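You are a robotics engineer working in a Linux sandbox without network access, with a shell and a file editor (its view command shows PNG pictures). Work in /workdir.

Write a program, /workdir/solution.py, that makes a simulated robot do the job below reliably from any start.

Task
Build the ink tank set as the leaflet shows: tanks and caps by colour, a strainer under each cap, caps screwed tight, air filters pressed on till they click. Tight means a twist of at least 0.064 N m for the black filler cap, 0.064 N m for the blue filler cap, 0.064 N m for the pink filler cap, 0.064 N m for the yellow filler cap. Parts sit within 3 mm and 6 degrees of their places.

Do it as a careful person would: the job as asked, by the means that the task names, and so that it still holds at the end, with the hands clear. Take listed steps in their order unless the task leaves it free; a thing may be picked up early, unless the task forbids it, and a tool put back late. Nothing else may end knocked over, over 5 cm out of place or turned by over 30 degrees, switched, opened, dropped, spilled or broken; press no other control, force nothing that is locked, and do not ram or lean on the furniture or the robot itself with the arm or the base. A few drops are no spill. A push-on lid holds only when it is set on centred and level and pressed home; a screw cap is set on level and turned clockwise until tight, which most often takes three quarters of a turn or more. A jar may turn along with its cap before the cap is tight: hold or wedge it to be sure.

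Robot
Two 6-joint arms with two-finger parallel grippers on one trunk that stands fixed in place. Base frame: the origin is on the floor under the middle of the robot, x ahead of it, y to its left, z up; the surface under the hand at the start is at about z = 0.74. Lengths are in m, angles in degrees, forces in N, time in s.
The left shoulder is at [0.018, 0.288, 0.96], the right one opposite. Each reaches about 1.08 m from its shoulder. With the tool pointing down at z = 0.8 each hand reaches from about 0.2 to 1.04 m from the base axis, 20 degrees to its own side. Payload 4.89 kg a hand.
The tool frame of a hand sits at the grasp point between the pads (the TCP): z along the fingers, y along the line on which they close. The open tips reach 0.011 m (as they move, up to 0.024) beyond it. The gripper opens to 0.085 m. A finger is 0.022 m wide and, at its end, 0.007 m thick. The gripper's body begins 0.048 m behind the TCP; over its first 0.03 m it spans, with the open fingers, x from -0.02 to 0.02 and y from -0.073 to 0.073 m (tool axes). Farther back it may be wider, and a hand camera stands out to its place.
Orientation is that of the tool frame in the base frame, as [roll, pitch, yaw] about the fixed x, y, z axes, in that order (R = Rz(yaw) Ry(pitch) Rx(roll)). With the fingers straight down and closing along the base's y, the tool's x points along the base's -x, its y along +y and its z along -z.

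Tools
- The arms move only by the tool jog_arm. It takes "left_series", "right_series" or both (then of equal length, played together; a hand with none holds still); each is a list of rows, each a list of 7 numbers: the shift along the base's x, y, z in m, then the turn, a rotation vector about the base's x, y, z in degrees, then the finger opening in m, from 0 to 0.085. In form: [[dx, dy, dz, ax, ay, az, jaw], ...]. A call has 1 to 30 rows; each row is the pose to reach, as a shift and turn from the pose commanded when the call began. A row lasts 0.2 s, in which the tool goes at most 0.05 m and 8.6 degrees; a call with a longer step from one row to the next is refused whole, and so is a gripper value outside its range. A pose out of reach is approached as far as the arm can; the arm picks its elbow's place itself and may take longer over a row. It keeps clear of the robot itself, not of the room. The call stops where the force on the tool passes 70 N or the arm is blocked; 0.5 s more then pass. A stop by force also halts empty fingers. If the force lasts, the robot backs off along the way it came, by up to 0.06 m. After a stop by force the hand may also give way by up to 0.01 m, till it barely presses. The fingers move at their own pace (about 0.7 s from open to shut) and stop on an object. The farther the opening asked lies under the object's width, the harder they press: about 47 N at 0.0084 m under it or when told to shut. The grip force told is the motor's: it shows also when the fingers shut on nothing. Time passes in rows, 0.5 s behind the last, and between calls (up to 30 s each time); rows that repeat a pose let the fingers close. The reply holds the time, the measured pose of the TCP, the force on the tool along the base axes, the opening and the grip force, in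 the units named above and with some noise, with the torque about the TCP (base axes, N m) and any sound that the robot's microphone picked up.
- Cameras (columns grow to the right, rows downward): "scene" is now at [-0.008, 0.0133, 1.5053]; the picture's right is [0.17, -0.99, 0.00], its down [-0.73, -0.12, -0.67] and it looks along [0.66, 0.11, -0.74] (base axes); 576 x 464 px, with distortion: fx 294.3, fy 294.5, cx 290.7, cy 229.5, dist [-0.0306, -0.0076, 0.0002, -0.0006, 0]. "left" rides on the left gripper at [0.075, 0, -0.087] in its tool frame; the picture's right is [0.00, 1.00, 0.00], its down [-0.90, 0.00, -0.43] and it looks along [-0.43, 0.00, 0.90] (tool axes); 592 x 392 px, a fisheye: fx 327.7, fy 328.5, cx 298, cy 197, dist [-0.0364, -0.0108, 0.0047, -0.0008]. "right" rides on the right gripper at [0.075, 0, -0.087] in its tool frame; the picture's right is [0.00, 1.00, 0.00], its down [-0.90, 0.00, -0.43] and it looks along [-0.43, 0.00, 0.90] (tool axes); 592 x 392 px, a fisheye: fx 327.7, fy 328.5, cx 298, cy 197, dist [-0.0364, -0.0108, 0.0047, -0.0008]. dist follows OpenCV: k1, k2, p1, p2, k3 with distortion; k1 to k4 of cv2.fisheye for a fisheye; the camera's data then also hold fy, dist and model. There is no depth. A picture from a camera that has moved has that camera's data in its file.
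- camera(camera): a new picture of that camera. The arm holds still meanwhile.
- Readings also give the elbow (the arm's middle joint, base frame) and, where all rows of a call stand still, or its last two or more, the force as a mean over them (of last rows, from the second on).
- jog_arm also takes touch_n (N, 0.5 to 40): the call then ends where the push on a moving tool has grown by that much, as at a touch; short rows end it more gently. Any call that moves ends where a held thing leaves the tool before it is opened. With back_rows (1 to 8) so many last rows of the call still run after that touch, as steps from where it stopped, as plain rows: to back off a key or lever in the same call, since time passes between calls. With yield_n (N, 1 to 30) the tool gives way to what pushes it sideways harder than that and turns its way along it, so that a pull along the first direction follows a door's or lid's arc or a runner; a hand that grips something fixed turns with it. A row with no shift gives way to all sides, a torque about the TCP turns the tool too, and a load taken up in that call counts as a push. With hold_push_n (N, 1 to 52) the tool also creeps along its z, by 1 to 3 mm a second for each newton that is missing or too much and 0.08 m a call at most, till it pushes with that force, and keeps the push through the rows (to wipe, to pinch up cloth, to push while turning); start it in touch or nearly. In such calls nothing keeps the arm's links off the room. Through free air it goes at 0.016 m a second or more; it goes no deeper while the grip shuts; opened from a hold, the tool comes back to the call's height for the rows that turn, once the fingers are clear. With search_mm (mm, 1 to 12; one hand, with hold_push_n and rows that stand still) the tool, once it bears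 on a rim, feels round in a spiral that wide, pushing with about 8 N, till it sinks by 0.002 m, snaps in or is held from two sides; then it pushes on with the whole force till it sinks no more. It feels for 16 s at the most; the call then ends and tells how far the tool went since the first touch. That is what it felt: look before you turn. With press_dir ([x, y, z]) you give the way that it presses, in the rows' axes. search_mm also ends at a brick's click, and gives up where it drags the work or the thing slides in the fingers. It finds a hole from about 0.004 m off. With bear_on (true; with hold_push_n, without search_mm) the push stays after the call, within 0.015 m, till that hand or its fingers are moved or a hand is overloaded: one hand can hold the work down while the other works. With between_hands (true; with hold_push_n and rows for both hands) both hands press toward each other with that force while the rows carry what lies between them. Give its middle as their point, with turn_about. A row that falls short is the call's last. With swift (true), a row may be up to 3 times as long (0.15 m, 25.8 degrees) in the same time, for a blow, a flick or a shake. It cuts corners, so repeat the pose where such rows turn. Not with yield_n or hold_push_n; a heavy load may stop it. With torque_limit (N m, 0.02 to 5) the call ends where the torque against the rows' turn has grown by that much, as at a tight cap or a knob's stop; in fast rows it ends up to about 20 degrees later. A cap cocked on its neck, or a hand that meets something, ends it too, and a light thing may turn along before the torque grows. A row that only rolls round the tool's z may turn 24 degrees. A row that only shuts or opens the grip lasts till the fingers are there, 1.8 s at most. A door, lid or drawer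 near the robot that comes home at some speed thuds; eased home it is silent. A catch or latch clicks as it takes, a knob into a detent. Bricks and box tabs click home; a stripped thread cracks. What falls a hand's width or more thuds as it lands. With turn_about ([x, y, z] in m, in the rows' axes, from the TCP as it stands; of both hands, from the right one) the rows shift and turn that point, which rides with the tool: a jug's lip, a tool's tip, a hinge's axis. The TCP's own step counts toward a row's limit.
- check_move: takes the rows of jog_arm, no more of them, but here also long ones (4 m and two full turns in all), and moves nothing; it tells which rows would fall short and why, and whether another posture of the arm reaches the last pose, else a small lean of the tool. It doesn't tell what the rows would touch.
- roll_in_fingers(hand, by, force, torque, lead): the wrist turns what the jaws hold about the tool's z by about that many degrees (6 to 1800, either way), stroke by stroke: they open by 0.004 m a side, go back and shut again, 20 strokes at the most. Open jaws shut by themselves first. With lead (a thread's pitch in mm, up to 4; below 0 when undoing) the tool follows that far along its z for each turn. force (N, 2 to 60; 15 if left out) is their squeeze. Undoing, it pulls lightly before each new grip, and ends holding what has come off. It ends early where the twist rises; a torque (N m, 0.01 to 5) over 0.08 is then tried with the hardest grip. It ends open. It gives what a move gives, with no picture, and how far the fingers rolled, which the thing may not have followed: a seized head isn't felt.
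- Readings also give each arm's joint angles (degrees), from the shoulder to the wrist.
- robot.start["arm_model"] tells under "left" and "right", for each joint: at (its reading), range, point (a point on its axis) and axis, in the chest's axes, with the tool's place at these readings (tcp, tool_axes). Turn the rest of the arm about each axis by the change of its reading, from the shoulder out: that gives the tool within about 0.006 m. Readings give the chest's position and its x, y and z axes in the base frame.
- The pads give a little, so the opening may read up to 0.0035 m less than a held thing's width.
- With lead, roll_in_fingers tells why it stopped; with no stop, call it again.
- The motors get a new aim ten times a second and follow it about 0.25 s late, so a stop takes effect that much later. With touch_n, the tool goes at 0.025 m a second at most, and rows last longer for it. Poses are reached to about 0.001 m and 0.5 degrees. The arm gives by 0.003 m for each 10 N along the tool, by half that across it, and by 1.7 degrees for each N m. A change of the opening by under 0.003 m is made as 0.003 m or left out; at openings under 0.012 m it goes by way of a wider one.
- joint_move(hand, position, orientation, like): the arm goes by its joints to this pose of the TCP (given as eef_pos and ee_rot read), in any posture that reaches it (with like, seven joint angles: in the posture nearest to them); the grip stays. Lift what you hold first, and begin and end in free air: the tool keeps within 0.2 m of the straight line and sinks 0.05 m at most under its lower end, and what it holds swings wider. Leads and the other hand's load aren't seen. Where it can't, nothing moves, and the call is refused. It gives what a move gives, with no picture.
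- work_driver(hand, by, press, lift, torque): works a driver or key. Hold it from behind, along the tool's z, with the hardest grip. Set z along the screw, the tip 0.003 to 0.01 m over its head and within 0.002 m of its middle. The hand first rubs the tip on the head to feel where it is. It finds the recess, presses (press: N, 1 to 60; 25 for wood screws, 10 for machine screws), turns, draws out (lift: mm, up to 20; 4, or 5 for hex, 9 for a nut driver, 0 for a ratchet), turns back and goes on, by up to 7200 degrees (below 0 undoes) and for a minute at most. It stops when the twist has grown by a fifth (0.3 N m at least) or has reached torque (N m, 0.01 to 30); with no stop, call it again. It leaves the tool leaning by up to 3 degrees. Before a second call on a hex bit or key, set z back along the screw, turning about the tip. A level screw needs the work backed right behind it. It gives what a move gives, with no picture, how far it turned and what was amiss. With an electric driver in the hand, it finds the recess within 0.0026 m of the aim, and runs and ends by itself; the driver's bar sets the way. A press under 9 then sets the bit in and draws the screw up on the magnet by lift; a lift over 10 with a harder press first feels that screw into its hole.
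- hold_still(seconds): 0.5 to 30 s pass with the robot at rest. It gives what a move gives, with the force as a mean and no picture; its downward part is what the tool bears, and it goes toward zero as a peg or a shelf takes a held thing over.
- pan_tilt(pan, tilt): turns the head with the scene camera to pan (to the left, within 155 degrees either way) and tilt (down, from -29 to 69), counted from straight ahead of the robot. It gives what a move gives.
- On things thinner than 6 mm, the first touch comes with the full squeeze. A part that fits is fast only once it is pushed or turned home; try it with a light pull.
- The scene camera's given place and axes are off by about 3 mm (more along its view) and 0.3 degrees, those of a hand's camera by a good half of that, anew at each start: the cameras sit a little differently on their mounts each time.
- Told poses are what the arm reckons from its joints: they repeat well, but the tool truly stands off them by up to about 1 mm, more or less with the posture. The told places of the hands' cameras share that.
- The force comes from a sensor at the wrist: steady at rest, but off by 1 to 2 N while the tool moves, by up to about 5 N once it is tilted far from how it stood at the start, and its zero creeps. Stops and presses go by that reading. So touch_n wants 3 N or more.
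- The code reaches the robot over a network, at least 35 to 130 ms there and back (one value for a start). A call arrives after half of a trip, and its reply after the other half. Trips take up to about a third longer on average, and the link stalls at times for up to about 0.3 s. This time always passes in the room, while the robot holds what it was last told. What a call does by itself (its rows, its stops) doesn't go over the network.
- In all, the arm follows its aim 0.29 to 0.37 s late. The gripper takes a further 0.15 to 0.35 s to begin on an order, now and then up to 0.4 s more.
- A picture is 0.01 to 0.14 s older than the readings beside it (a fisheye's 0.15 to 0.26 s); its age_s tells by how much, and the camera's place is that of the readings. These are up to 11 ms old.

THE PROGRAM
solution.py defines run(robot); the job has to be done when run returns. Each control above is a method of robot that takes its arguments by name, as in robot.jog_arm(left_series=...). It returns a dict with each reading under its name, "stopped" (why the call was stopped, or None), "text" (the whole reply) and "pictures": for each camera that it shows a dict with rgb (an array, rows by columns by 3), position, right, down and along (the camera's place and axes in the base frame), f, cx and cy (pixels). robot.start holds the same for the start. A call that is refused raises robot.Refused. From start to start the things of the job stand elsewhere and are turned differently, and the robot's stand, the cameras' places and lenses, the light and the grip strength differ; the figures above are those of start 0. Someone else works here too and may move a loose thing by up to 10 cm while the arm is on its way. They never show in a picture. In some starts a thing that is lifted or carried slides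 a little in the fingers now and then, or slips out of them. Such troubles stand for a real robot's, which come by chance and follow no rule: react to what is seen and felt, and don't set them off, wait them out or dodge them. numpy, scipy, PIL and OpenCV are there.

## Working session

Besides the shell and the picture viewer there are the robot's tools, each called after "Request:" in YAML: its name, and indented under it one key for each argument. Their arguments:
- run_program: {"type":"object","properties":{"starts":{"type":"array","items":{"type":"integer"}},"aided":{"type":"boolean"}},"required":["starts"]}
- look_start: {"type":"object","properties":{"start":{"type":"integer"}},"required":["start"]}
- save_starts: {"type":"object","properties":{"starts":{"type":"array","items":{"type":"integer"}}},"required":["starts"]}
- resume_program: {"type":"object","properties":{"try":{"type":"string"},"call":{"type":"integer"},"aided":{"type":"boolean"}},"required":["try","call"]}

Start 0 reads:
clock: 0.0
left_eef_pos: [0.5465, 0.1248, 0.9998]
left_ee_rot: [-180.0, 0.1, 179.8]
left_contact_force: [0.0, 0.0, 0.0]
left_ft_torque: [0.0, 0.0, 0.0]
left_gripper_width: 0.0851
left_grasp_force: 0.0
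left_joint angles: [17.6, 11.5, 0.0, 98.6, 110.2, 90.0, 17.5]
left_elbow: [0.1389, 0.3879, 1.3771]
right_eef_pos: [0.6531, -0.314, 1.0515]
right_ee_rot: [180.0, 0.0, 179.9]
right_contact_force: [0.0, 0.0, 0.0]
right_ft_torque: [0.0, 0.0, 0.0]
right_gripper_width: 0.0851
right_grasp_force: 0.2
right_joint angles: [-2.7, 14.1, 0.0, 87.5, 101.6, 90.0, -2.6]
right_elbow: [0.1629, -0.4179, 1.372]
chest position: [0.0001, 0.0, 0.9601]
chest axes: [[1.0, -0.0004, 0.0], [0.0004, 1.0, 0.0], [0.0, 0.0, 1.0]]
head pan, tilt: [9.6, 47.7]
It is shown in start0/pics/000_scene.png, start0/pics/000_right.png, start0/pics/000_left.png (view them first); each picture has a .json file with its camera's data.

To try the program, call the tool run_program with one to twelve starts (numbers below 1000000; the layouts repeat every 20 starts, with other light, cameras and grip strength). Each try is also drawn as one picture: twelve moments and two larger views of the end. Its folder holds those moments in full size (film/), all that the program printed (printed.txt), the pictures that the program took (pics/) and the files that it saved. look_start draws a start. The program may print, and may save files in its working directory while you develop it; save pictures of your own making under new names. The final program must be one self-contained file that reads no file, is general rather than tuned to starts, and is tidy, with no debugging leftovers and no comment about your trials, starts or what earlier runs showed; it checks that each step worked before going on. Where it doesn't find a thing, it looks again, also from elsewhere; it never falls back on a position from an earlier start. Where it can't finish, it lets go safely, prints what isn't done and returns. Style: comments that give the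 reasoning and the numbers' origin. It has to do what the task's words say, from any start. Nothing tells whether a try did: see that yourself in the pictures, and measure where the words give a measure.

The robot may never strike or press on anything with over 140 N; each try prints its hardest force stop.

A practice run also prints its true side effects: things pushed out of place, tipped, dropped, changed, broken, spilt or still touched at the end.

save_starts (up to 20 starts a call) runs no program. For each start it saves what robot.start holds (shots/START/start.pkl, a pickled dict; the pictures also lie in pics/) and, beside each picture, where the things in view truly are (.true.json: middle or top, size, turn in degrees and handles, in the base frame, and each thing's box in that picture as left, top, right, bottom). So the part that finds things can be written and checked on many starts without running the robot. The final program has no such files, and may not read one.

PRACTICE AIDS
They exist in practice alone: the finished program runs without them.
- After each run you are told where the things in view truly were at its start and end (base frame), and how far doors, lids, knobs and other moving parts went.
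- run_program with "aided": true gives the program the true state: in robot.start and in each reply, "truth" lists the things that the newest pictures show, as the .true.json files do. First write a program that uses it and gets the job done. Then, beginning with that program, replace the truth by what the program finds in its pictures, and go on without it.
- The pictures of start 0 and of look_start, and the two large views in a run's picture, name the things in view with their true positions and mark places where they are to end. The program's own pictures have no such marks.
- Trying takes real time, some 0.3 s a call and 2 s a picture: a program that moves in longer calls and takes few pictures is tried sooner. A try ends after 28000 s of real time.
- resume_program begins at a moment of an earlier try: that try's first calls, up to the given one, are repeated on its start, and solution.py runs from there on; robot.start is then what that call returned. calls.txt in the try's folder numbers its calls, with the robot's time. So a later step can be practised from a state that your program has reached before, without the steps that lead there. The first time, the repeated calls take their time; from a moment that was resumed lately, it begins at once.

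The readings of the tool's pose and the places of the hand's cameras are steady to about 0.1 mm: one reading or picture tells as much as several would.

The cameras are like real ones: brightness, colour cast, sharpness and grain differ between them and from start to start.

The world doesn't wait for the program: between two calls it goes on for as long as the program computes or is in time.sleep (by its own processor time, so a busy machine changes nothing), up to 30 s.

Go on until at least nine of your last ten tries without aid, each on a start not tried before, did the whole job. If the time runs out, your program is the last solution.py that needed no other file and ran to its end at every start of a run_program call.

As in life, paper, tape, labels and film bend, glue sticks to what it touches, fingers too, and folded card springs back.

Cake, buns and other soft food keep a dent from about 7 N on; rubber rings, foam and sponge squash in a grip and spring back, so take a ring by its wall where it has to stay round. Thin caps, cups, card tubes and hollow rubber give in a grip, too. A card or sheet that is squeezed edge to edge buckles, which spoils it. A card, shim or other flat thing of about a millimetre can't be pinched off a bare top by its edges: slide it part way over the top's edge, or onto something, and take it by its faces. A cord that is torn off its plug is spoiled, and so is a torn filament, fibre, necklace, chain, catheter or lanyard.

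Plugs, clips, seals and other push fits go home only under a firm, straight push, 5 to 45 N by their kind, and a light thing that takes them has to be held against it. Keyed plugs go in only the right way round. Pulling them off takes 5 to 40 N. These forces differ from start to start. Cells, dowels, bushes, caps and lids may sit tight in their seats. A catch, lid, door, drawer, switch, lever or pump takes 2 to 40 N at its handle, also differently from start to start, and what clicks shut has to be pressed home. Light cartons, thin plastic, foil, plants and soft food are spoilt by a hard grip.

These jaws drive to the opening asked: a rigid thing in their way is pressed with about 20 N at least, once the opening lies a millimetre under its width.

```bash
cd /workdir; ls -laR . | head -50; cat start0/pics/*.json; nproc; free -g; python3 -c "import numpy, scipy, cv2, PIL; print(numpy.__version__, scipy.__version__, cv2.__version__, PIL.__version__)"; pip list 2>/dev/null
```

```text
.:
total 16
drwxr-xr-x  4 agent agent 4096 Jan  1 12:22 .
drwxr-xr-x 22 root  root  4096 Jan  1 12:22 ..
drwxr-xr-x  2 agent agent 4096 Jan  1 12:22 pics
drwxr-xr-x  3 agent agent 4096 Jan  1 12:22 start0

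./pics:
total 8
drwxr-xr-x 2 agent agent 4096 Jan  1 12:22 .
drwxr-xr-x 4 agent agent 4096 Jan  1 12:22 ..

./start0:
total 12
drwxr-xr-x 3 agent agent 4096 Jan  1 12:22 .
drwxr-xr-x 4 agent agent 4096 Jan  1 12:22 ..
drwxr-xr-x 2 agent agent 4096 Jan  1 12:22 pics

./start0/pics:
total 1016
drwxr-xr-x 2 agent agent   4096 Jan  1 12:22 .
drwxr-xr-x 3 agent agent   4096 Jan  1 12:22 ..
-rw-r--r-- 1 agent agent    268 Jan  1  1970 000_left.json
-rw-r--r-- 1 agent agent 298239 Jan  1  1970 000_left.png
-rw-r--r-- 1 agent agent    272 Jan  1  1970 000_right.json
-rw-r--r-- 1 agent agent 303323 Jan  1  1970 000_right.png
-rw-r--r-- 1 agent agent    277 Jan  1  1970 000_scene.json
-rw-r--r-- 1 agent agent 411395 Jan  1  1970 000_scene.png
{"position": [0.4707, 0.1259, 1.0874], "right": [0.003, 1.0, 0.0003], "down": [0.9028, -0.0029, 0.43], "along": [0.43, -0.001, -0.9028], "f": 327.7, "cx": 298.0, "cy": 197.0, "fy": 328.5, "dist": [-0.0364, -0.0108, 0.0047, -0.0008], "model": "fisheye", "age_s": 0.178}{"position": [0.5779, -0.3139, 1.138], "right": [0.0018, 1.0, 0.0002], "down": [0.903, -0.0017, 0.4298], "along": [0.4298, -0.0006, -0.903], "f": 327.7, "cx": 298.0, "cy": 197.0, "fy": 328.5, "dist": [-0.0364, -0.0108, 0.0047, -0.0008], "model": "fisheye", "age_s": 0.249}{"position": [-0.008, 0.0133, 1.5053], "right": [0.1672, -0.9859, 0.0], "down": [-0.7288, -0.1236, -0.6735], "along": [0.664, 0.1126, -0.7392], "f": 294.3, "cx": 290.7, "cy": 229.5, "fy": 294.5, "dist": [-0.0306, -0.0076, 0.0002, -0.0006, 0], "model": "radial", "age_s": 0.016}2
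               total        used        free      shared  buff/cache   available
Mem:               3           0           3           0           0           3
Swap:              0           0           0
2.3.5 1.16.1 4.12.0 12.3.0
```

View /workdir/start0/pics/000_scene.png

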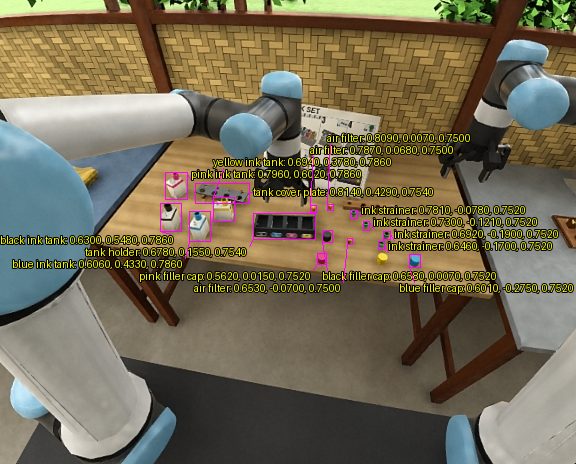

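View /workdir/start0/pics/000_right.png

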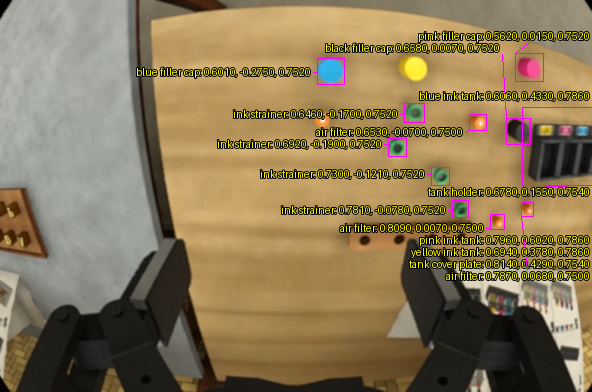

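View /workdir/start0/pics/000_left.png

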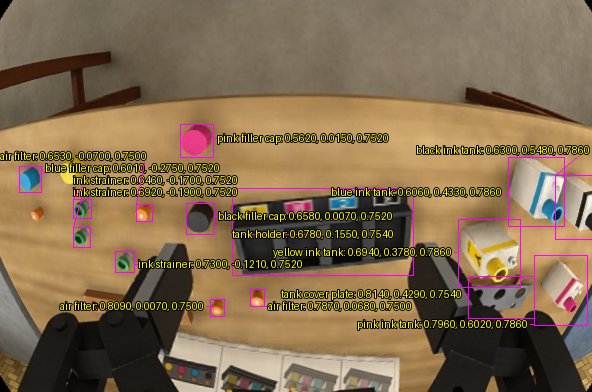

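Request:
save_starts:
  starts: [0,1,2,3,4,5,6,7,8,9,10,11,12,13,14,15,16,17,18,19]

```text
shots/0: start.pkl, pics/000_scene.true.json, pics/000_right.true.json, pics/000_left.true.json
shots/1: start.pkl, pics/000_scene.true.json, pics/000_right.true.json, pics/000_left.true.json
shots/2: start.pkl, pics/000_scene.true.json, pics/000_right.true.json, pics/000_left.true.json
shots/3: start.pkl, pics/000_scene.true.json, pics/000_right.true.json, pics/000_left.true.json
shots/4: start.pkl, pics/000_scene.true.json, pics/000_right.true.json, pics/000_left.true.json
shots/5: start.pkl, pics/000_scene.true.json, pics/000_right.true.json, pics/000_left.true.json
shots/6: start.pkl, pics/000_scene.true.json, pics/000_right.true.json, pics/000_left.true.json
shots/7: start.pkl, pics/000_scene.true.json, pics/000_right.true.json, pics/000_left.true.json
shots/8: start.pkl, pics/000_scene.true.json, pics/000_right.true.json, pics/000_left.true.json
shots/9: start.pkl, pics/000_scene.true.json, pics/000_right.true.json, pics/000_left.true.json
shots/10: start.pkl, pics/000_scene.true.json, pics/000_right.true.json, pics/000_left.true.json
shots/11: start.pkl, pics/000_scene.true.json, pics/000_right.true.json, pics/000_left.true.json
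shots/12: start.pkl, pics/000_scene.true.json, pics/000_right.true.json, pics/000_left.true.json
shots/13: start.pkl, pics/000_scene.true.json, pics/000_right.true.json, pics/000_left.true.json
shots/14: start.pkl, pics/000_scene.true.json, pics/000_right.true.json, pics/000_left.true.json
shots/15: start.pkl, pics/000_scene.true.json, pics/000_right.true.json, pics/000_left.true.json
shots/16: start.pkl, pics/000_scene.true.json, pics/000_right.true.json, pics/000_left.true.json
shots/17: start.pkl, pics/000_scene.true.json, pics/000_right.true.json, pics/000_left.true.json
shots/18: start.pkl, pics/000_scene.true.json, pics/000_right.true.json, pics/000_left.true.json
shots/19: start.pkl, pics/000_scene.true.json, pics/000_right.true.json, pics/000_left.true.json
```

```bash
cd /workdir; ls -la shots/0 shots/0/pics; cat shots/0/pics/000_scene.true.json; echo; python3 -c "
import pickle
s=pickle.load(open('shots/0/start.pkl','rb'))
for k,v in s.items():
    if k=='pictures':
        for c,p in v.items(): print(c,{a:(b if a!='rgb' else b.shape) for a,b in p.items()})
    else: print(k,v)
"
```

```text
shots/0:
total 2160
drwxr-xr-x  3 agent agent    4096 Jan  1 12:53 .
drwxr-xr-x 22 agent agent    4096 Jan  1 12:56 ..
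drwxr-xr-x  2 agent agent    4096 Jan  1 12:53 pics
-rw-r--r--  1 agent agent 2199215 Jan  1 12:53 start.pkl

shots/0/pics:
total 988
drwxr-xr-x 2 agent agent   4096 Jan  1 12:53 .
drwxr-xr-x 3 agent agent   4096 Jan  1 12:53 ..
-rw-r--r-- 1 agent agent    268 Jan  1  1970 000_left.json
-rw-r--r-- 1 agent agent 285311 Jan  1  1970 000_left.png
-rw-r--r-- 1 agent agent   2752 Jan  1  1970 000_left.true.json
-rw-r--r-- 1 agent agent    272 Jan  1  1970 000_right.json
-rw-r--r-- 1 agent agent 282631 Jan  1  1970 000_right.png
-rw-r--r-- 1 agent agent   2754 Jan  1  1970 000_right.true.json
-rw-r--r-- 1 agent agent    277 Jan  1  1970 000_scene.json
-rw-r--r-- 1 agent agent 401608 Jan  1  1970 000_scene.png
-rw-r--r-- 1 agent agent   2787 Jan  1  1970 000_scene.true.json
{"time_s": 0.0, "things": [{"name": "tank holder", "centre": [0.678, 0.155, 0.754], "size": [0.209, 0.087, 0.028], "yaw": -84.0, "tilt": 0, "foot_top_z": [0.74, 0.768], "box": [253, 213, 315, 239]}, {"name": "black ink tank", "centre": [0.63, 0.548, 0.786], "size": [0.036, 0.056, 0.092], "yaw": 97.0, "tilt": 0, "foot_top_z": [0.74, 0.832], "box": [160, 203, 181, 231]}, {"name": "ink strainer", "centre": [0.781, -0.078, 0.752], "size": [0.02, 0.02, 0.025], "yaw": 9.0, "tilt": 0, "foot_top_z": [0.74, 0.765], "box": [350, 210, 357, 218]}, {"name": "blue ink tank", "centre": [0.606, 0.433, 0.786], "size": [0.036, 0.056, 0.092], "yaw": 88.0, "tilt": 0, "foot_top_z": [0.74, 0.832], "box": [189, 211, 210, 241]}, {"name": "ink strainer", "centre": [0.73, -0.121, 0.752], "size": [0.02, 0.02, 0.025], "yaw": 31.0, "tilt": 0, "foot_top_z": [0.74, 0.765], "box": [363, 221, 369, 230]}, {"name": "pink ink tank", "centre": [0.796, 0.602, 0.786], "size": [0.036, 0.056, 0.092], "yaw": 67.0, "tilt": 0, "foot_top_z": [0.74, 0.832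], "box": [165, 172, 187, 199]}, {"name": "ink strainer", "centre": [0.692, -0.19, 0.752], "size": [0.02, 0.02, 0.025], "yaw": 135.0, "tilt": 0, "foot_top_z": [0.74, 0.765], "box": [383, 231, 390, 239]}, {"name": "yellow ink tank", "centre": [0.694, 0.378, 0.786], "size": [0.036, 0.056, 0.092], "yaw": 11.0, "tilt": 0, "foot_top_z": [0.74, 0.832], "box": [213, 197, 234, 221]}, {"name": "ink strainer", "centre": [0.646, -0.17, 0.752], "size": [0.02, 0.02, 0.025], "yaw": -168.0, "tilt": 0, "foot_top_z": [0.74, 0.765], "box": [378, 241, 384, 249]}, {"name": "tank cover plate", "centre": [0.814, 0.429, 0.754], "size": [0.204, 0.055, 0.005], "yaw": -97.0, "tilt": 0, "foot_top_z": [0.752, 0.757], "box": [195, 183, 249, 203]}, {"name": "black filler cap", "centre": [0.658, 0.007, 0.752], "size": [0.029, 0.029, 0.025], "yaw": 28.0, "tilt": 0, "foot_top_z": [0.74, 0.765], "box": [322, 230, 332, 242]}, {"name": "air filter", "centre": [0.787, 0.068, 0.75], "size": [0.018, 0.018, 0.02], "yaw": -91.0, "tilt": 0, "foot_top_z": [0.74, 0.76], "box": [310, 205, 316, 212]}, {"name": "blue filler cap", "centre": [0.601, -0.275, 0.752], "size": [0.029, 0.029, 0.025], "yaw": -45.0, "tilt": 0, "foot_top_z": [0.74, 0.765], "box": [409, 254, 420, 267]}, {"name": "air filter", "centre": [0.809, 0.007, 0.75], "size": [0.018, 0.018, 0.02], "yaw": 83.0, "tilt": 0, "foot_top_z": [0.74, 0.76], "box": [327, 204, 333, 210]}, {"name": "pink filler cap", "centre": [0.562, 0.015, 0.752], "size": [0.029, 0.029, 0.025], "yaw": -165.0, "tilt": 0, "foot_top_z": [0.74, 0.765], "box": [317, 253, 326, 264]}, {"name": "air filter", "centre": [0.653, -0.07, 0.75], "size": [0.018, 0.018, 0.02], "yaw": 175.0, "tilt": 0, "foot_top_z": [0.74, 0.76], "box": [347, 238, 352, 244]}]}
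stopped None
text clock: 0.0
left_eef_pos: [0.5465, 0.1248, 0.9998]
left_ee_rot: [-180.0, 0.1, 179.8]
left_contact_force: [0.0, 0.0, 0.0]
left_ft_torque: [0.0, 0.0, 0.0]
left_gripper_width: 0.0851
left_grasp_force: 0.0
left_joint angles: [17.6, 11.5, 0.0, 98.6, 110.2, 90.0, 17.5]
left_elbow: [0.1389, 0.3879, 1.3771]
right_eef_pos: [0.6531, -0.314, 1.0515]
right_ee_rot: [180.0, 0.0, 179.9]
right_contact_force: [0.0, 0.0, 0.0]
right_ft_torque: [0.0, 0.0, 0.0]
right_gripper_width: 0.0851
right_grasp_force: 0.2
right_joint angles: [-2.7, 14.1, 0.0, 87.5, 101.6, 90.0, -2.6]
right_elbow: [0.1629, -0.4179, 1.372]
chest position: [0.0001, 0.0, 0.9601]
chest axes: [[1.0, -0.0004, 0.0], [0.0004, 1.0, 0.0], [0.0, 0.0, 1.0]]
head pan, tilt: [9.6, 47.7]
clock 0.0
left_eef_pos [0.5465, 0.1248, 0.9998]
left_ee_rot [-180.0, 0.1, 179.8]
left_contact_force [0.0, 0.0, 0.0]
left_ft_torque [0.0, 0.0, 0.0]
left_gripper_width 0.0851
left_grasp_force 0.0
left_joint angles [17.6, 11.5, 0.0, 98.6, 110.2, 90.0, 17.5]
left_elbow [0.1389, 0.3879, 1.3771]
right_eef_pos [0.6531, -0.314, 1.0515]
right_ee_rot [180.0, 0.0, 179.9]
right_contact_force [0.0, 0.0, 0.0]
right_ft_torque [0.0, 0.0, 0.0]
right_gripper_width 0.0851
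right_grasp_force 0.2
right_joint angles [-2.7, 14.1, 0.0, 87.5, 101.6, 90.0, -2.6]
right_elbow [0.1629, -0.4179, 1.372]
chest position [0.0001, 0.0, 0.9601]
chest axes [[1.0, -0.0004, 0.0], [0.0004, 1.0, 0.0], [0.0, 0.0, 1.0]]
head pan, tilt [9.6, 47.7]
scene {'position': array([-0.008 ,  0.0133,  1.5053]), 'right': array([ 0.1672, -0.9859,  0.    ]), 'down': array([-0.7288, -0.1236, -0.6735]), 'along': array([ 0.664 ,  0.1126, -0.7392]), 'f': 294.3, 'cx': 290.7, 'cy': 229.5, 'fy': 294.5, 'dist': array([-0.0306, -0.0076,  0.0002, -0.0006,  0.    ]), 'model': 'radial', 'age_s': 0.016, 'rgb': (464, 576, 3)}
right {'position': array([ 0.5779, -0.3139,  1.138 ]), 'right': array([1.8e-03, 1.0e+00, 2.0e-04]), 'down': array([ 0.903 , -0.0017,  0.4298]), 'along': array([ 4.298e-01, -6.000e-04, -9.030e-01]), 'f': 327.7, 'cx': 298.0, 'cy': 197.0, 'fy': 328.5, 'dist': array([-0.0364, -0.0108,  0.0047, -0.0008]), 'model': 'fisheye', 'age_s': 0.249, 'rgb': (392, 592, 3)}
left {'position': array([0.4707, 0.1259, 1.0874]), 'right': array([3.e-03, 1.e+00, 3.e-04]), 'down': array([ 0.9028, -0.0029,  0.43  ]), 'along': array([ 0.43  , -0.001 , -0.9028]), 'f': 327.7, 'cx': 298.0, 'cy': 197.0, 'fy': 328.5, 'dist': array([-0.0364, -0.0108,  0.0047, -0.0008]), 'model': 'fisheye', 'age_s': 0.178, 'rgb': (392, 592, 3)}
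arm_model {'left': {'at': [17.64, 11.48, 0.0, 98.64, 110.17, 90.03, 17.48], 'range': [[-170.0, 170.0], [-95.0, 112.0], [0.0, 0.0], [2.0, 164.0], [-66.0, 273.0], [-170.0, 170.0], [-175.0, 175.0]], 'point': [[0.06, 0.42, 0.0], [0.0182, 0.2885, 0.0], [0.0182, 0.2885, 0.0], [0.1385, 0.3877, 0.4165], [0.4892, 0.2762, 0.2817], [0.4508, 0.1551, 0.2817], [0.5462, 0.1248, 0.1818]], 'axis': [[0.0, 0.0, -1.0], [0.3031, 0.953, 0.0], [0.0, 0.0, 0.0], [0.3031, 0.953, 0.0], [-0.3031, -0.953, 0.0], [0.953, -0.3031, 0.001], [-0.0011, -0.0002, 1.0]], 'slides': [False, False, False, False, False, False, False], 'tcp': [0.5463, 0.1249, 0.0398], 'tool_axes': [[-1.0, 0.0028, -0.0011], [0.0028, 1.0, 0.0002], [0.0011, 0.0002, -1.0]]}, 'right': {'at': [-2.69, 14.08, 0.0, 87.51, 101.63, 90.0, -2.6], 'range': [[-170.0, 170.0], [-95.0, 112.0], [0.0, 0.0], [2.0, 164.0], [-66.0, 273.0], [-170.0, 170.0], [-175.0, 175.0]], 'point': [[0.06, -0.42, 0.0], [0.0665, -0.2822, 0.0], [0.0665, -0.2822, 0.0], [0.1636, -0.4179, 0.4122], [0.5472, -0.4359, 0.3335], [0.5532, -0.309, 0.3335], [0.6531, -0.3137, 0.2335]], 'axis': [[0.0, 0.0, 1.0], [0.047, 0.9989, 0.0], [0.0, 0.0, 0.0], [0.047, 0.9989, 0.0], [-0.047, -0.9989, 0.0], [-0.9989, 0.047, -0.0007], [0.0007, 0.0, -1.0]], 'slides': [False, False, False, False, False, False, False], 'tcp': [0.6532, -0.3137, 0.0915], 'tool_axes': [[-1.0, 0.0016, -0.0007], [0.0016, 1.0, 0.0], [0.0007, 0.0, -1.0]]}}
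```

```bash
cd /workdir; mkdir -p v; cat > mont.py <<'E'
import sys, cv2, numpy as np
def mont(files, out, cols=2, scale=1.0):
    ims=[cv2.imread(f) for f in files]
    ims=[cv2.resize(i,None,fx=scale,fy=scale,interpolation=cv2.INTER_CUBIC) for i in ims]
    h=max(i.shape[0] for i in ims); w=max(i.shape[1] for i in ims)
    rows=(len(ims)+cols-1)//cols
    M=np.zeros((rows*h,cols*w,3),np.uint8)
    for k,i in enumerate(ims):
        r,c=divmod(k,cols); M[r*h:r*h+i.shape[0],c*w:c*w+i.shape[1]]=i
        cv2.putText(M,files[k][-28:],(c*w+3,r*h+14),0,0.45,(0,255,255),1)
    cv2.imwrite(out,M)
if __name__=='__main__':
    mont(sys.argv[4:],sys.argv[1],int(sys.argv[2]),float(sys.argv[3]))
E
python3 mont.py v/a.png 3 1 shots/{0,1,2,3,4,5}/pics/000_scene.png; python3 mont.py v/b.png 1 2.5 shots/0/pics/000_left.png
python3 - <<'E'
import json
for s in range(20):
    d={}
    for c in ['scene','left','right']:
        for t in json.load(open(f'shots/{s}/pics/000_{c}.true.json'))['things']:
            d[(t['name'],tuple(t['centre']))]=t
    if s<3:
        for k,t in sorted(d.items()): print(s,{a:b for a,b in t.items() if a!='box'})
    else:
        print(s,len(d),[ (t['name'],t['centre'],t['size'],t['yaw']) for k,t in sorted(d.items()) if t['name'] in('tank holder','tank cover plate')])
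E
```

```text
0 {'name': 'air filter', 'centre': [0.653, -0.07, 0.75], 'size': [0.018, 0.018, 0.02], 'yaw': 175.0, 'tilt': 0, 'foot_top_z': [0.74, 0.76]}
0 {'name': 'air filter', 'centre': [0.787, 0.068, 0.75], 'size': [0.018, 0.018, 0.02], 'yaw': -91.0, 'tilt': 0, 'foot_top_z': [0.74, 0.76]}
0 {'name': 'air filter', 'centre': [0.809, 0.007, 0.75], 'size': [0.018, 0.018, 0.02], 'yaw': 83.0, 'tilt': 0, 'foot_top_z': [0.74, 0.76]}
0 {'name': 'black filler cap', 'centre': [0.658, 0.007, 0.752], 'size': [0.029, 0.029, 0.025], 'yaw': 28.0, 'tilt': 0, 'foot_top_z': [0.74, 0.765]}
0 {'name': 'black ink tank', 'centre': [0.63, 0.548, 0.786], 'size': [0.036, 0.056, 0.092], 'yaw': 97.0, 'tilt': 0, 'foot_top_z': [0.74, 0.832]}
0 {'name': 'blue filler cap', 'centre': [0.601, -0.275, 0.752], 'size': [0.029, 0.029, 0.025], 'yaw': -45.0, 'tilt': 0, 'foot_top_z': [0.74, 0.765]}
0 {'name': 'blue ink tank', 'centre': [0.606, 0.433, 0.786], 'size': [0.036, 0.056, 0.092], 'yaw': 88.0, 'tilt': 0, 'foot_top_z': [0.74, 0.832]}
0 {'name': 'ink strainer', 'centre': [0.646, -0.17, 0.752], 'size': [0.02, 0.02, 0.025], 'yaw': -168.0, 'tilt': 0, 'foot_top_z': [0.74, 0.765]}
0 {'name': 'ink strainer', 'centre': [0.692, -0.19, 0.752], 'size': [0.02, 0.02, 0.025], 'yaw': 135.0, 'tilt': 0, 'foot_top_z': [0.74, 0.765]}
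0 {'name': 'ink strainer', 'centre': [0.73, -0.121, 0.752], 'size': [0.02, 0.02, 0.025], 'yaw': 31.0, 'tilt': 0, 'foot_top_z': [0.74, 0.765]}
0 {'name': 'ink strainer', 'centre': [0.781, -0.078, 0.752], 'size': [0.02, 0.02, 0.025], 'yaw': 9.0, 'tilt': 0, 'foot_top_z': [0.74, 0.765]}
0 {'name': 'pink filler cap', 'centre': [0.562, 0.015, 0.752], 'size': [0.029, 0.029, 0.025], 'yaw': -165.0, 'tilt': 0, 'foot_top_z': [0.74, 0.765]}
0 {'name': 'pink ink tank', 'centre': [0.796, 0.602, 0.786], 'size': [0.036, 0.056, 0.092], 'yaw': 67.0, 'tilt': 0, 'foot_top_z': [0.74, 0.832]}
0 {'name': 'tank cover plate', 'centre': [0.814, 0.429, 0.754], 'size': [0.204, 0.055, 0.005], 'yaw': -97.0, 'tilt': 0, 'foot_top_z': [0.752, 0.757]}
0 {'name': 'tank holder', 'centre': [0.678, 0.155, 0.754], 'size': [0.209, 0.087, 0.028], 'yaw': -84.0, 'tilt': 0, 'foot_top_z': [0.74, 0.768]}
0 {'name': 'yellow ink tank', 'centre': [0.694, 0.378, 0.786], 'size': [0.036, 0.056, 0.092], 'yaw': 11.0, 'tilt': 0, 'foot_top_z': [0.74, 0.832]}
1 {'name': 'air filter', 'centre': [0.449, -0.18, 0.75], 'size': [0.018, 0.018, 0.02], 'yaw': 136.0, 'tilt': 0, 'foot_top_z': [0.74, 0.76]}
1 {'name': 'air filter', 'centre': [0.538, -0.039, 0.75], 'size': [0.018, 0.018, 0.02], 'yaw': 163.0, 'tilt': 0, 'foot_top_z': [0.74, 0.76]}
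1 {'name': 'air filter', 'centre': [0.58, -0.075, 0.75], 'size': [0.018, 0.018, 0.02], 'yaw': 48.0, 'tilt': 0, 'foot_top_z': [0.74, 0.76]}
1 {'name': 'black filler cap', 'centre': [0.362, -0.163, 0.752], 'size': [0.029, 0.029, 0.025], 'yaw': -24.0, 'tilt': 0, 'foot_top_z': [0.74, 0.765]}
1 {'name': 'black ink tank', 'centre': [0.461, 0.421, 0.786], 'size': [0.036, 0.056, 0.092], 'yaw': 46.0, 'tilt': 0, 'foot_top_z': [0.74, 0.832]}
1 {'name': 'blue filler cap', 'centre': [0.394, -0.302, 0.752], 'size': [0.029, 0.029, 0.025], 'yaw': -83.0, 'tilt': 0, 'foot_top_z': [0.74, 0.765]}
1 {'name': 'blue ink tank', 'centre': [0.399, 0.173, 0.786], 'size': [0.036, 0.056, 0.092], 'yaw': -176.0, 'tilt': 0, 'foot_top_z': [0.74, 0.832]}
1 {'name': 'ink strainer', 'centre': [0.58, -0.029, 0.752], 'size': [0.02, 0.02, 0.025], 'yaw': 110.0, 'tilt': 0, 'foot_top_z': [0.74, 0.765]}
1 {'name': 'ink strainer', 'centre': [0.63, -0.216, 0.753], 'size': [0.02, 0.02, 0.025], 'yaw': -90.0, 'tilt': 0, 'foot_top_z': [0.741, 0.766]}
1 {'name': 'ink strainer', 'centre': [0.7, -0.161, 0.752], 'size': [0.02, 0.02, 0.025], 'yaw': 5.0, 'tilt': 0, 'foot_top_z': [0.74, 0.765]}
1 {'name': 'ink strainer', 'centre': [0.7, -0.078, 0.752], 'size': [0.02, 0.02, 0.025], 'yaw': 113.0, 'tilt': 0, 'foot_top_z': [0.74, 0.765]}
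1 {'name': 'pink filler cap', 'centre': [0.427, 0.011, 0.752], 'size': [0.029, 0.029, 0.025], 'yaw': -174.0, 'tilt': 0, 'foot_top_z': [0.74, 0.765]}
1 {'name': 'pink ink tank', 'centre': [0.46, 0.536, 0.786], 'size': [0.036, 0.056, 0.092], 'yaw': -133.0, 'tilt': 0, 'foot_top_z': [0.74, 0.832]}
1 {'name': 'tank cover plate', 'centre': [0.636, 0.409, 0.754], 'size': [0.204, 0.055, 0.005], 'yaw': -85.0, 'tilt': 0, 'foot_top_z': [0.752, 0.757]}
1 {'name': 'tank holder', 'centre': [0.593, 0.131, 0.754], 'size': [0.209, 0.087, 0.028], 'yaw': 108.0, 'tilt': 0, 'foot_top_z': [0.74, 0.768]}
1 {'name': 'yellow ink tank', 'centre': [0.389, 0.276, 0.786], 'size': [0.036, 0.056, 0.092], 'yaw': 50.0, 'tilt': 0, 'foot_top_z': [0.74, 0.832]}
2 {'name': 'air filter', 'centre': [0.612, -0.13, 0.75], 'size': [0.018, 0.018, 0.02], 'yaw': -85.0, 'tilt': 0, 'foot_top_z': [0.74, 0.76]}
2 {'name': 'air filter', 'centre': [0.621, -0.174, 0.75], 'size': [0.018, 0.018, 0.02], 'yaw': -99.0, 'tilt': 0, 'foot_top_z': [0.74, 0.76]}
2 {'name': 'air filter', 'centre': [0.707, 0.04, 0.75], 'size': [0.018, 0.018, 0.02], 'yaw': 19.0, 'tilt': 0, 'foot_top_z': [0.74, 0.76]}
2 {'name': 'black filler cap', 'centre': [0.574, -0.036, 0.752], 'size': [0.029, 0.029, 0.025], 'yaw': -82.0, 'tilt': 0, 'foot_top_z': [0.74, 0.765]}
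2 {'name': 'black ink tank', 'centre': [0.547, 0.522, 0.786], 'size': [0.036, 0.056, 0.092], 'yaw': 175.0, 'tilt': 0, 'foot_top_z': [0.74, 0.832]}
2 {'name': 'blue filler cap', 'centre': [0.419, -0.201, 0.752], 'size': [0.029, 0.029, 0.025], 'yaw': 159.0, 'tilt': 0, 'foot_top_z': [0.74, 0.765]}
2 {'name': 'blue ink tank', 'centre': [0.47, 0.37, 0.786], 'size': [0.036, 0.056, 0.092], 'yaw': 5.0, 'tilt': 0, 'foot_top_z': [0.74, 0.832]}
2 {'name': 'ink strainer', 'centre': [0.617, -0.34, 0.752], 'size': [0.02, 0.02, 0.025], 'yaw': -164.0, 'tilt': 0, 'foot_top_z': [0.74, 0.765]}
2 {'name': 'ink strainer', 'centre': [0.735, -0.144, 0.752], 'size': [0.02, 0.02, 0.025], 'yaw': -158.0, 'tilt': 0, 'foot_top_z': [0.74, 0.765]}
2 {'name': 'ink strainer', 'centre': [0.764, -0.088, 0.752], 'size': [0.02, 0.02, 0.025], 'yaw': -145.0, 'tilt': 0, 'foot_top_z': [0.74, 0.765]}
2 {'name': 'ink strainer', 'centre': [0.776, 0.005, 0.752], 'size': [0.02, 0.02, 0.025], 'yaw': 127.0, 'tilt': 0, 'foot_top_z': [0.74, 0.765]}
2 {'name': 'pink filler cap', 'centre': [0.481, -0.108, 0.752], 'size': [0.029, 0.029, 0.025], 'yaw': -173.0, 'tilt': 0, 'foot_top_z': [0.74, 0.765]}
2 {'name': 'pink ink tank', 'centre': [0.444, 0.701, 0.786], 'size': [0.036, 0.056, 0.092], 'yaw': -75.0, 'tilt': 0, 'foot_top_z': [0.74, 0.832]}
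2 {'name': 'tank cover plate', 'centre': [0.721, 0.404, 0.754], 'size': [0.204, 0.055, 0.005], 'yaw': -112.0, 'tilt': 0, 'foot_top_z': [0.752, 0.757]}
2 {'name': 'tank holder', 'centre': [0.607, 0.163, 0.754], 'size': [0.209, 0.087, 0.028], 'yaw': -172.0, 'tilt': 0, 'foot_top_z': [0.74, 0.768]}
2 {'name': 'yellow ink tank', 'centre': [0.553, 0.422, 0.786], 'size': [0.036, 0.056, 0.092], 'yaw': 41.0, 'tilt': 0, 'foot_top_z': [0.74, 0.832]}
3 16 [('tank cover plate', [0.88, 0.436, 0.754], [0.204, 0.055, 0.005], -88.0), ('tank holder', [0.811, 0.201, 0.754], [0.209, 0.087, 0.028], 54.0)]
4 16 [('tank cover plate', [0.714, 0.429, 0.754], [0.204, 0.055, 0.005], -101.0), ('tank holder', [0.662, 0.179, 0.754], [0.209, 0.087, 0.028], -21.0)]
5 16 [('tank cover plate', [0.874, 0.388, 0.754], [0.204, 0.055, 0.005], -65.0), ('tank holder', [0.804, 0.12, 0.754], [0.209, 0.087, 0.028], -65.0)]
6 16 [('tank cover plate', [0.815, 0.371, 0.754], [0.204, 0.055, 0.005], -100.0), ('tank holder', [0.646, 0.095, 0.754], [0.209, 0.087, 0.028], -23.0)]
7 16 [('tank cover plate', [0.728, 0.519, 0.754], [0.204, 0.055, 0.005], -118.0), ('tank holder', [0.685, 0.165, 0.754], [0.209, 0.087, 0.028], 1.0)]
8 16 [('tank cover plate', [0.868, 0.494, 0.754], [0.204, 0.055, 0.005], -106.0), ('tank holder', [0.747, 0.236, 0.754], [0.209, 0.087, 0.028], 63.0)]
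9 16 [('tank cover plate', [0.832, 0.421, 0.754], [0.204, 0.055, 0.005], -89.0), ('tank holder', [0.639, 0.114, 0.754], [0.209, 0.087, 0.028], -4.0)]
10 16 [('tank cover plate', [0.821, 0.543, 0.754], [0.204, 0.055, 0.005], -104.0), ('tank holder', [0.608, 0.255, 0.754], [0.209, 0.087, 0.028], 11.0)]
11 16 [('tank cover plate', [0.728, 0.498, 0.754], [0.204, 0.055, 0.005], -96.0), ('tank holder', [0.698, 0.264, 0.754], [0.209, 0.087, 0.028], 162.0)]
12 16 [('tank cover plate', [0.804, 0.46, 0.754], [0.204, 0.055, 0.005], -100.0), ('tank holder', [0.626, 0.129, 0.754], [0.209, 0.087, 0.028], -89.0)]
13 16 [('tank cover plate', [0.71, 0.53, 0.754], [0.204, 0.055, 0.005], -90.0), ('tank holder', [0.668, 0.211, 0.754], [0.209, 0.087, 0.028], 64.0)]
14 16 [('tank cover plate', [0.826, 0.526, 0.754], [0.204, 0.055, 0.005], -69.0), ('tank holder', [0.728, 0.233, 0.754], [0.209, 0.087, 0.028], 148.0)]
15 16 [('tank cover plate', [0.853, 0.455, 0.754], [0.204, 0.055, 0.005], -80.0), ('tank holder', [0.723, 0.192, 0.754], [0.209, 0.087, 0.028], -169.0)]
16 16 [('tank cover plate', [0.778, 0.416, 0.754], [0.204, 0.055, 0.005], -94.0), ('tank holder', [0.619, 0.179, 0.754], [0.209, 0.087, 0.028], -1.0)]
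17 16 [('tank cover plate', [0.628, 0.459, 0.754], [0.204, 0.055, 0.005], -64.0), ('tank holder', [0.561, 0.188, 0.754], [0.209, 0.087, 0.028], 161.0)]
18 16 [('tank cover plate', [0.714, 0.426, 0.754], [0.204, 0.055, 0.005], -96.0), ('tank holder', [0.611, 0.121, 0.754], [0.209, 0.087, 0.028], -18.0)]
19 16 [('tank cover plate', [0.733, 0.501, 0.754], [0.204, 0.055, 0.005], -95.0), ('tank holder', [0.664, 0.254, 0.754], [0.209, 0.087, 0.028], -98.0)]
```

View /workdir/v/a.png

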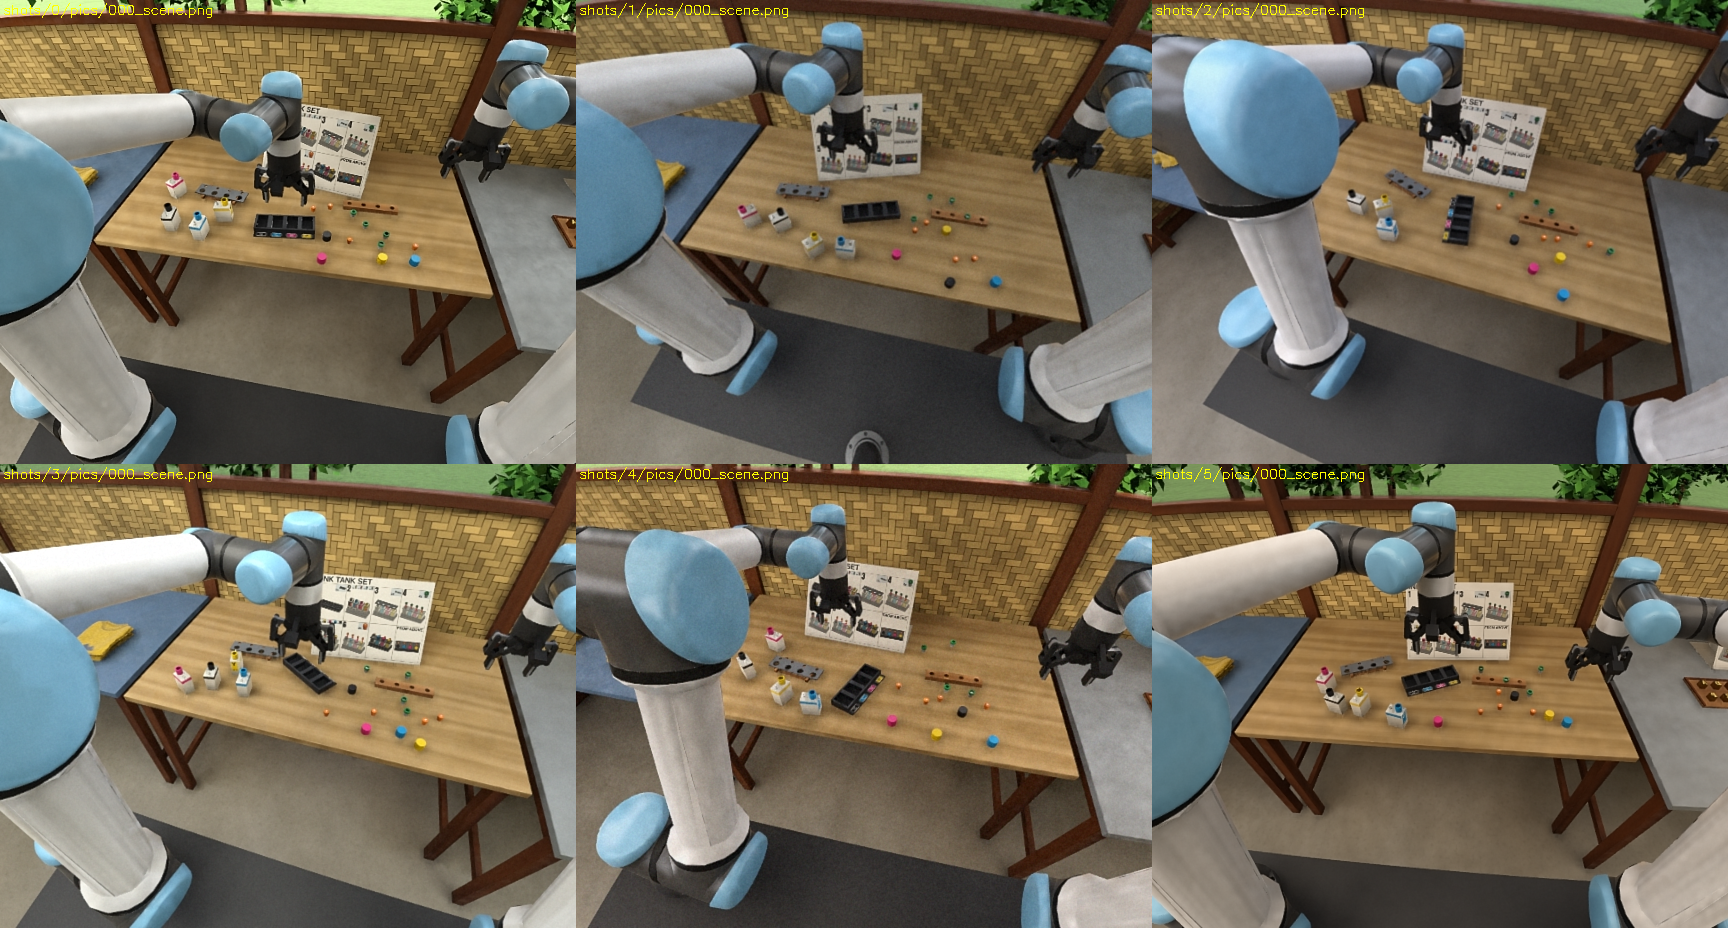

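View /workdir/v/b.png

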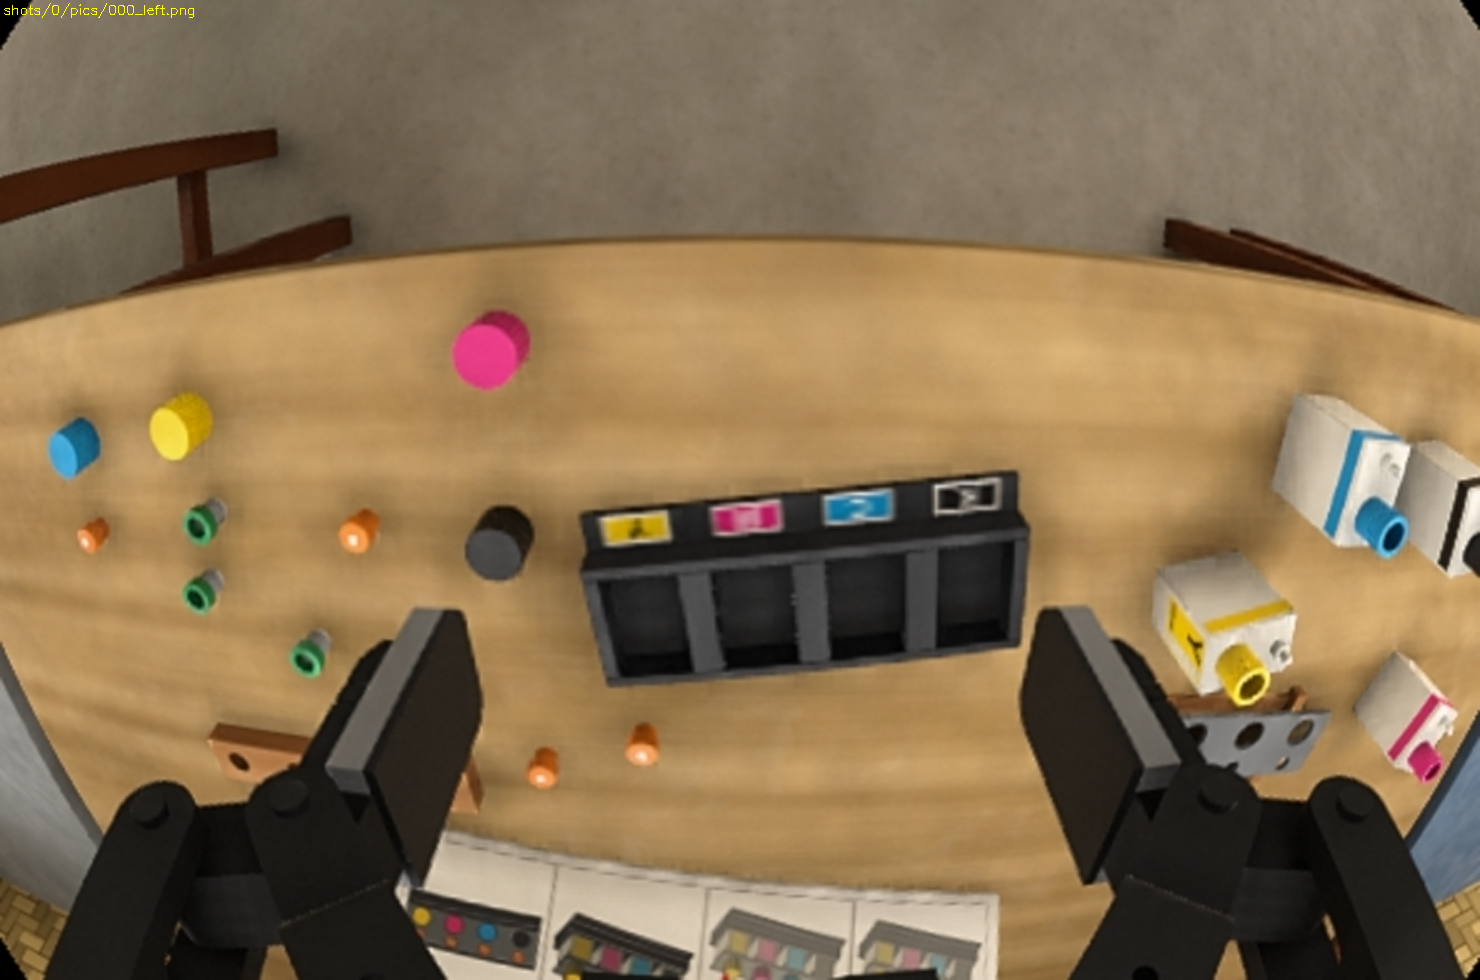

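```bash
cd /workdir; cat > lib.py <<'E'
import numpy as np, cv2, json, pickle
from scipy.spatial.transform import Rotation as Rot
def load(png):
    p=json.load(open(png.replace('.png','.json')))
    p={k:(np.array(v) if isinstance(v,list) else v) for k,v in p.items()}
    p['rgb']=cv2.imread(png)[:,:,::-1].copy()
    return p
def project(p,P):
    P=np.asarray(P,float); d=P-p['position']
    x,y,z=d@p['right'],d@p['down'],d@p['along']; k=p['dist']
    if p['model']=='fisheye':
        r=np.hypot(x,y); t=np.arctan2(r,z); t2=t*t
        s=t*(1+t2*(k[0]+t2*(k[1]+t2*(k[2]+t2*k[3]))))/np.maximum(r,1e-9)
        u,v=x*s,y*s
    else:
        a,b=x/z,y/z; r2=a*a+b*b; s=1+r2*(k[0]+r2*(k[1]+r2*k[4]))
        u=a*s+2*k[2]*a*b+k[3]*(r2+2*a*a); v=b*s+k[2]*(r2+2*b*b)+2*k[3]*a*b
    return np.stack([p['cx']+p['f']*u,p['cy']+p['fy']*v],-1)
def rays(p,uv):
    uv=np.asarray(uv,float); K=np.array([[p['f'],0,p['cx']],[0,p['fy'],p['cy']],[0,0,1]])
    q=uv.reshape(-1,1,2)
    if p['model']=='fisheye': n=cv2.fisheye.undistortPoints(q,K,np.array(p['dist'],float))
    else: n=cv2.undistortPoints(q,K,np.array(p['dist'],float))
    n=n.reshape(uv.shape)
    d=n[...,:1]*p['right']+n[...,1:]*p['down']+p['along']
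    return d/np.linalg.norm(d,axis=-1,keepdims=True)
def onplane(p,uv,z):
    d=rays(p,uv); return p['position']+d*((z-p['position'][2])/d[...,2:])
def ortho(p,c,z,half,res,yaw=0):
    n=int(2*half/res); g=(np.arange(n)-(n-1)/2)*res
    a=np.radians(yaw); ex=np.array([np.cos(a),np.sin(a),0]); ey=np.array([-np.sin(a),np.cos(a),0])
    P=np.array([c[0],c[1],z])+g[None,:,None]*ex-g[:,None,None]*ey
    uv=project(p,P).astype(np.float32)
    return cv2.remap(p['rgb'],uv[...,0],uv[...,1],cv2.INTER_CUBIC)
E
python3 - <<'E'
from lib import *
p=load('shots/0/pics/000_scene.png')
print(onplane(p,[[363,197],[344,203],[397,212],[95,243],[492,296],[458,166],[165,140]],0.74))
d=rays(p,[[381,114],[303,104]])
for z in (0.95,1.0,1.05): print(onplane(p,[[381,114],[303,104]],z))
p=load('shots/0/pics/000_left.png')
print(onplane(p,np.array([[440,830],[997,893]])/2.5,0.74))
E
```

```text
[[ 0.8968141  -0.12095732  0.74      ]
 [ 0.84924738 -0.04886114  0.74      ]
 [ 0.83312901 -0.24717226  0.74      ]
 [ 0.50588397  0.78011226  0.74      ]
 [ 0.51656176 -0.50355728  0.74      ]
 [ 1.18110298 -0.54099199  0.74      ]
 [ 1.16359148  0.83961959  0.74      ]]
[[ 1.17164272 -0.15564427  0.95      ]
 [ 1.20469953  0.1662248   0.95      ]]
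[[ 1.06542602 -0.14043229  1.        ]
 [ 1.09550634  0.15245524  1.        ]]
[[ 0.95920931 -0.12522031  1.05      ]
 [ 0.98631315  0.13868567  1.05      ]]
[[ 0.89085799 -0.0841127   0.74      ]
 [ 0.96195741  0.30972135  0.74      ]]
```

```bash
cd /workdir; cat > mv.py <<'E'
import numpy as np
from scipy.spatial.transform import Rotation as Rot
DOWN=Rot.from_euler('xyz',[180,0,180],degrees=True)
class H:
    def __init__(s,robot):
        s.r=robot; s.last=robot.start
        s.p={h:np.array(robot.start[h+'_eef_pos'],float) for h in('left','right')}
        s.R={h:Rot.from_euler('xyz',robot.start[h+'_ee_rot'],degrees=True) for h in('left','right')}
        s.j={h:min(0.085,robot.start[h+'_gripper_width']) for h in('left','right')}
    def go(s,h,p=None,R=None,jaw=None,step=0.04,hold=1,**kw):
        p=s.p[h] if p is None else np.array(p,float); R=s.R[h] if R is None else R
        if jaw is not None: s.j[h]=jaw
        while True:
            d=p-s.p[h]; w=(R*s.R[h].inv()).as_rotvec(degrees=True)
            n=max(1,int(np.ceil(max(np.linalg.norm(d)/step,np.linalg.norm(w)/8))))
            m=min(n,28)
            rows=[[*(d*k/n),*(w*k/n),s.j[h]] for k in range(1,m+1)]
            rows+= [rows[-1]]*hold
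            s.last=r=s.r.jog_arm(**{h+'_series':[[float(x) for x in q] for q in rows]},**kw)
            s.p[h]=s.p[h]+d*m/n; s.R[h]=Rot.from_rotvec(w*m/n,degrees=True)*s.R[h]
            if r['stopped']:
                print('stopped',r['stopped']); s.sync(h); return r
            if m==n: return r
    def sync(s,h):
        s.p[h]=np.array(s.last[h+'_eef_pos'],float); s.R[h]=Rot.from_euler('xyz',s.last[h+'_ee_rot'],degrees=True)
def yawR(a,pitch=0): return Rot.from_euler('z',a,degrees=True)*Rot.from_euler('y',-pitch,degrees=True)*DOWN
E
cat mv.py > solution.py; cat >> solution.py <<'E'
def run(robot):
    m=H(robot)
    R=yawR(-10+19,35)
    for y in (0.22,0.09,-0.02):
        for x,z in ((0.86,1.02),(0.84,0.93)):
            r=m.go('left',[x+0.17*(y-0.09)*0.9,y,z],yawR(-9,40))
            print(r['text']); print({k:(v if k!='pictures' else list(v)) for k,v in r.items() if k!='text'})
            r=robot.camera(camera='left'); print(r['text']); print(list(r), list(r['pictures']))
    m.go('left',[0.7,0.09,1.0],yawR(-9,40))
    robot.camera(camera='left')
    m.go('left',[0.6,0.5,1.05],yawR(0))
    robot.camera(camera='scene')
E
```

```text
(no output)
```

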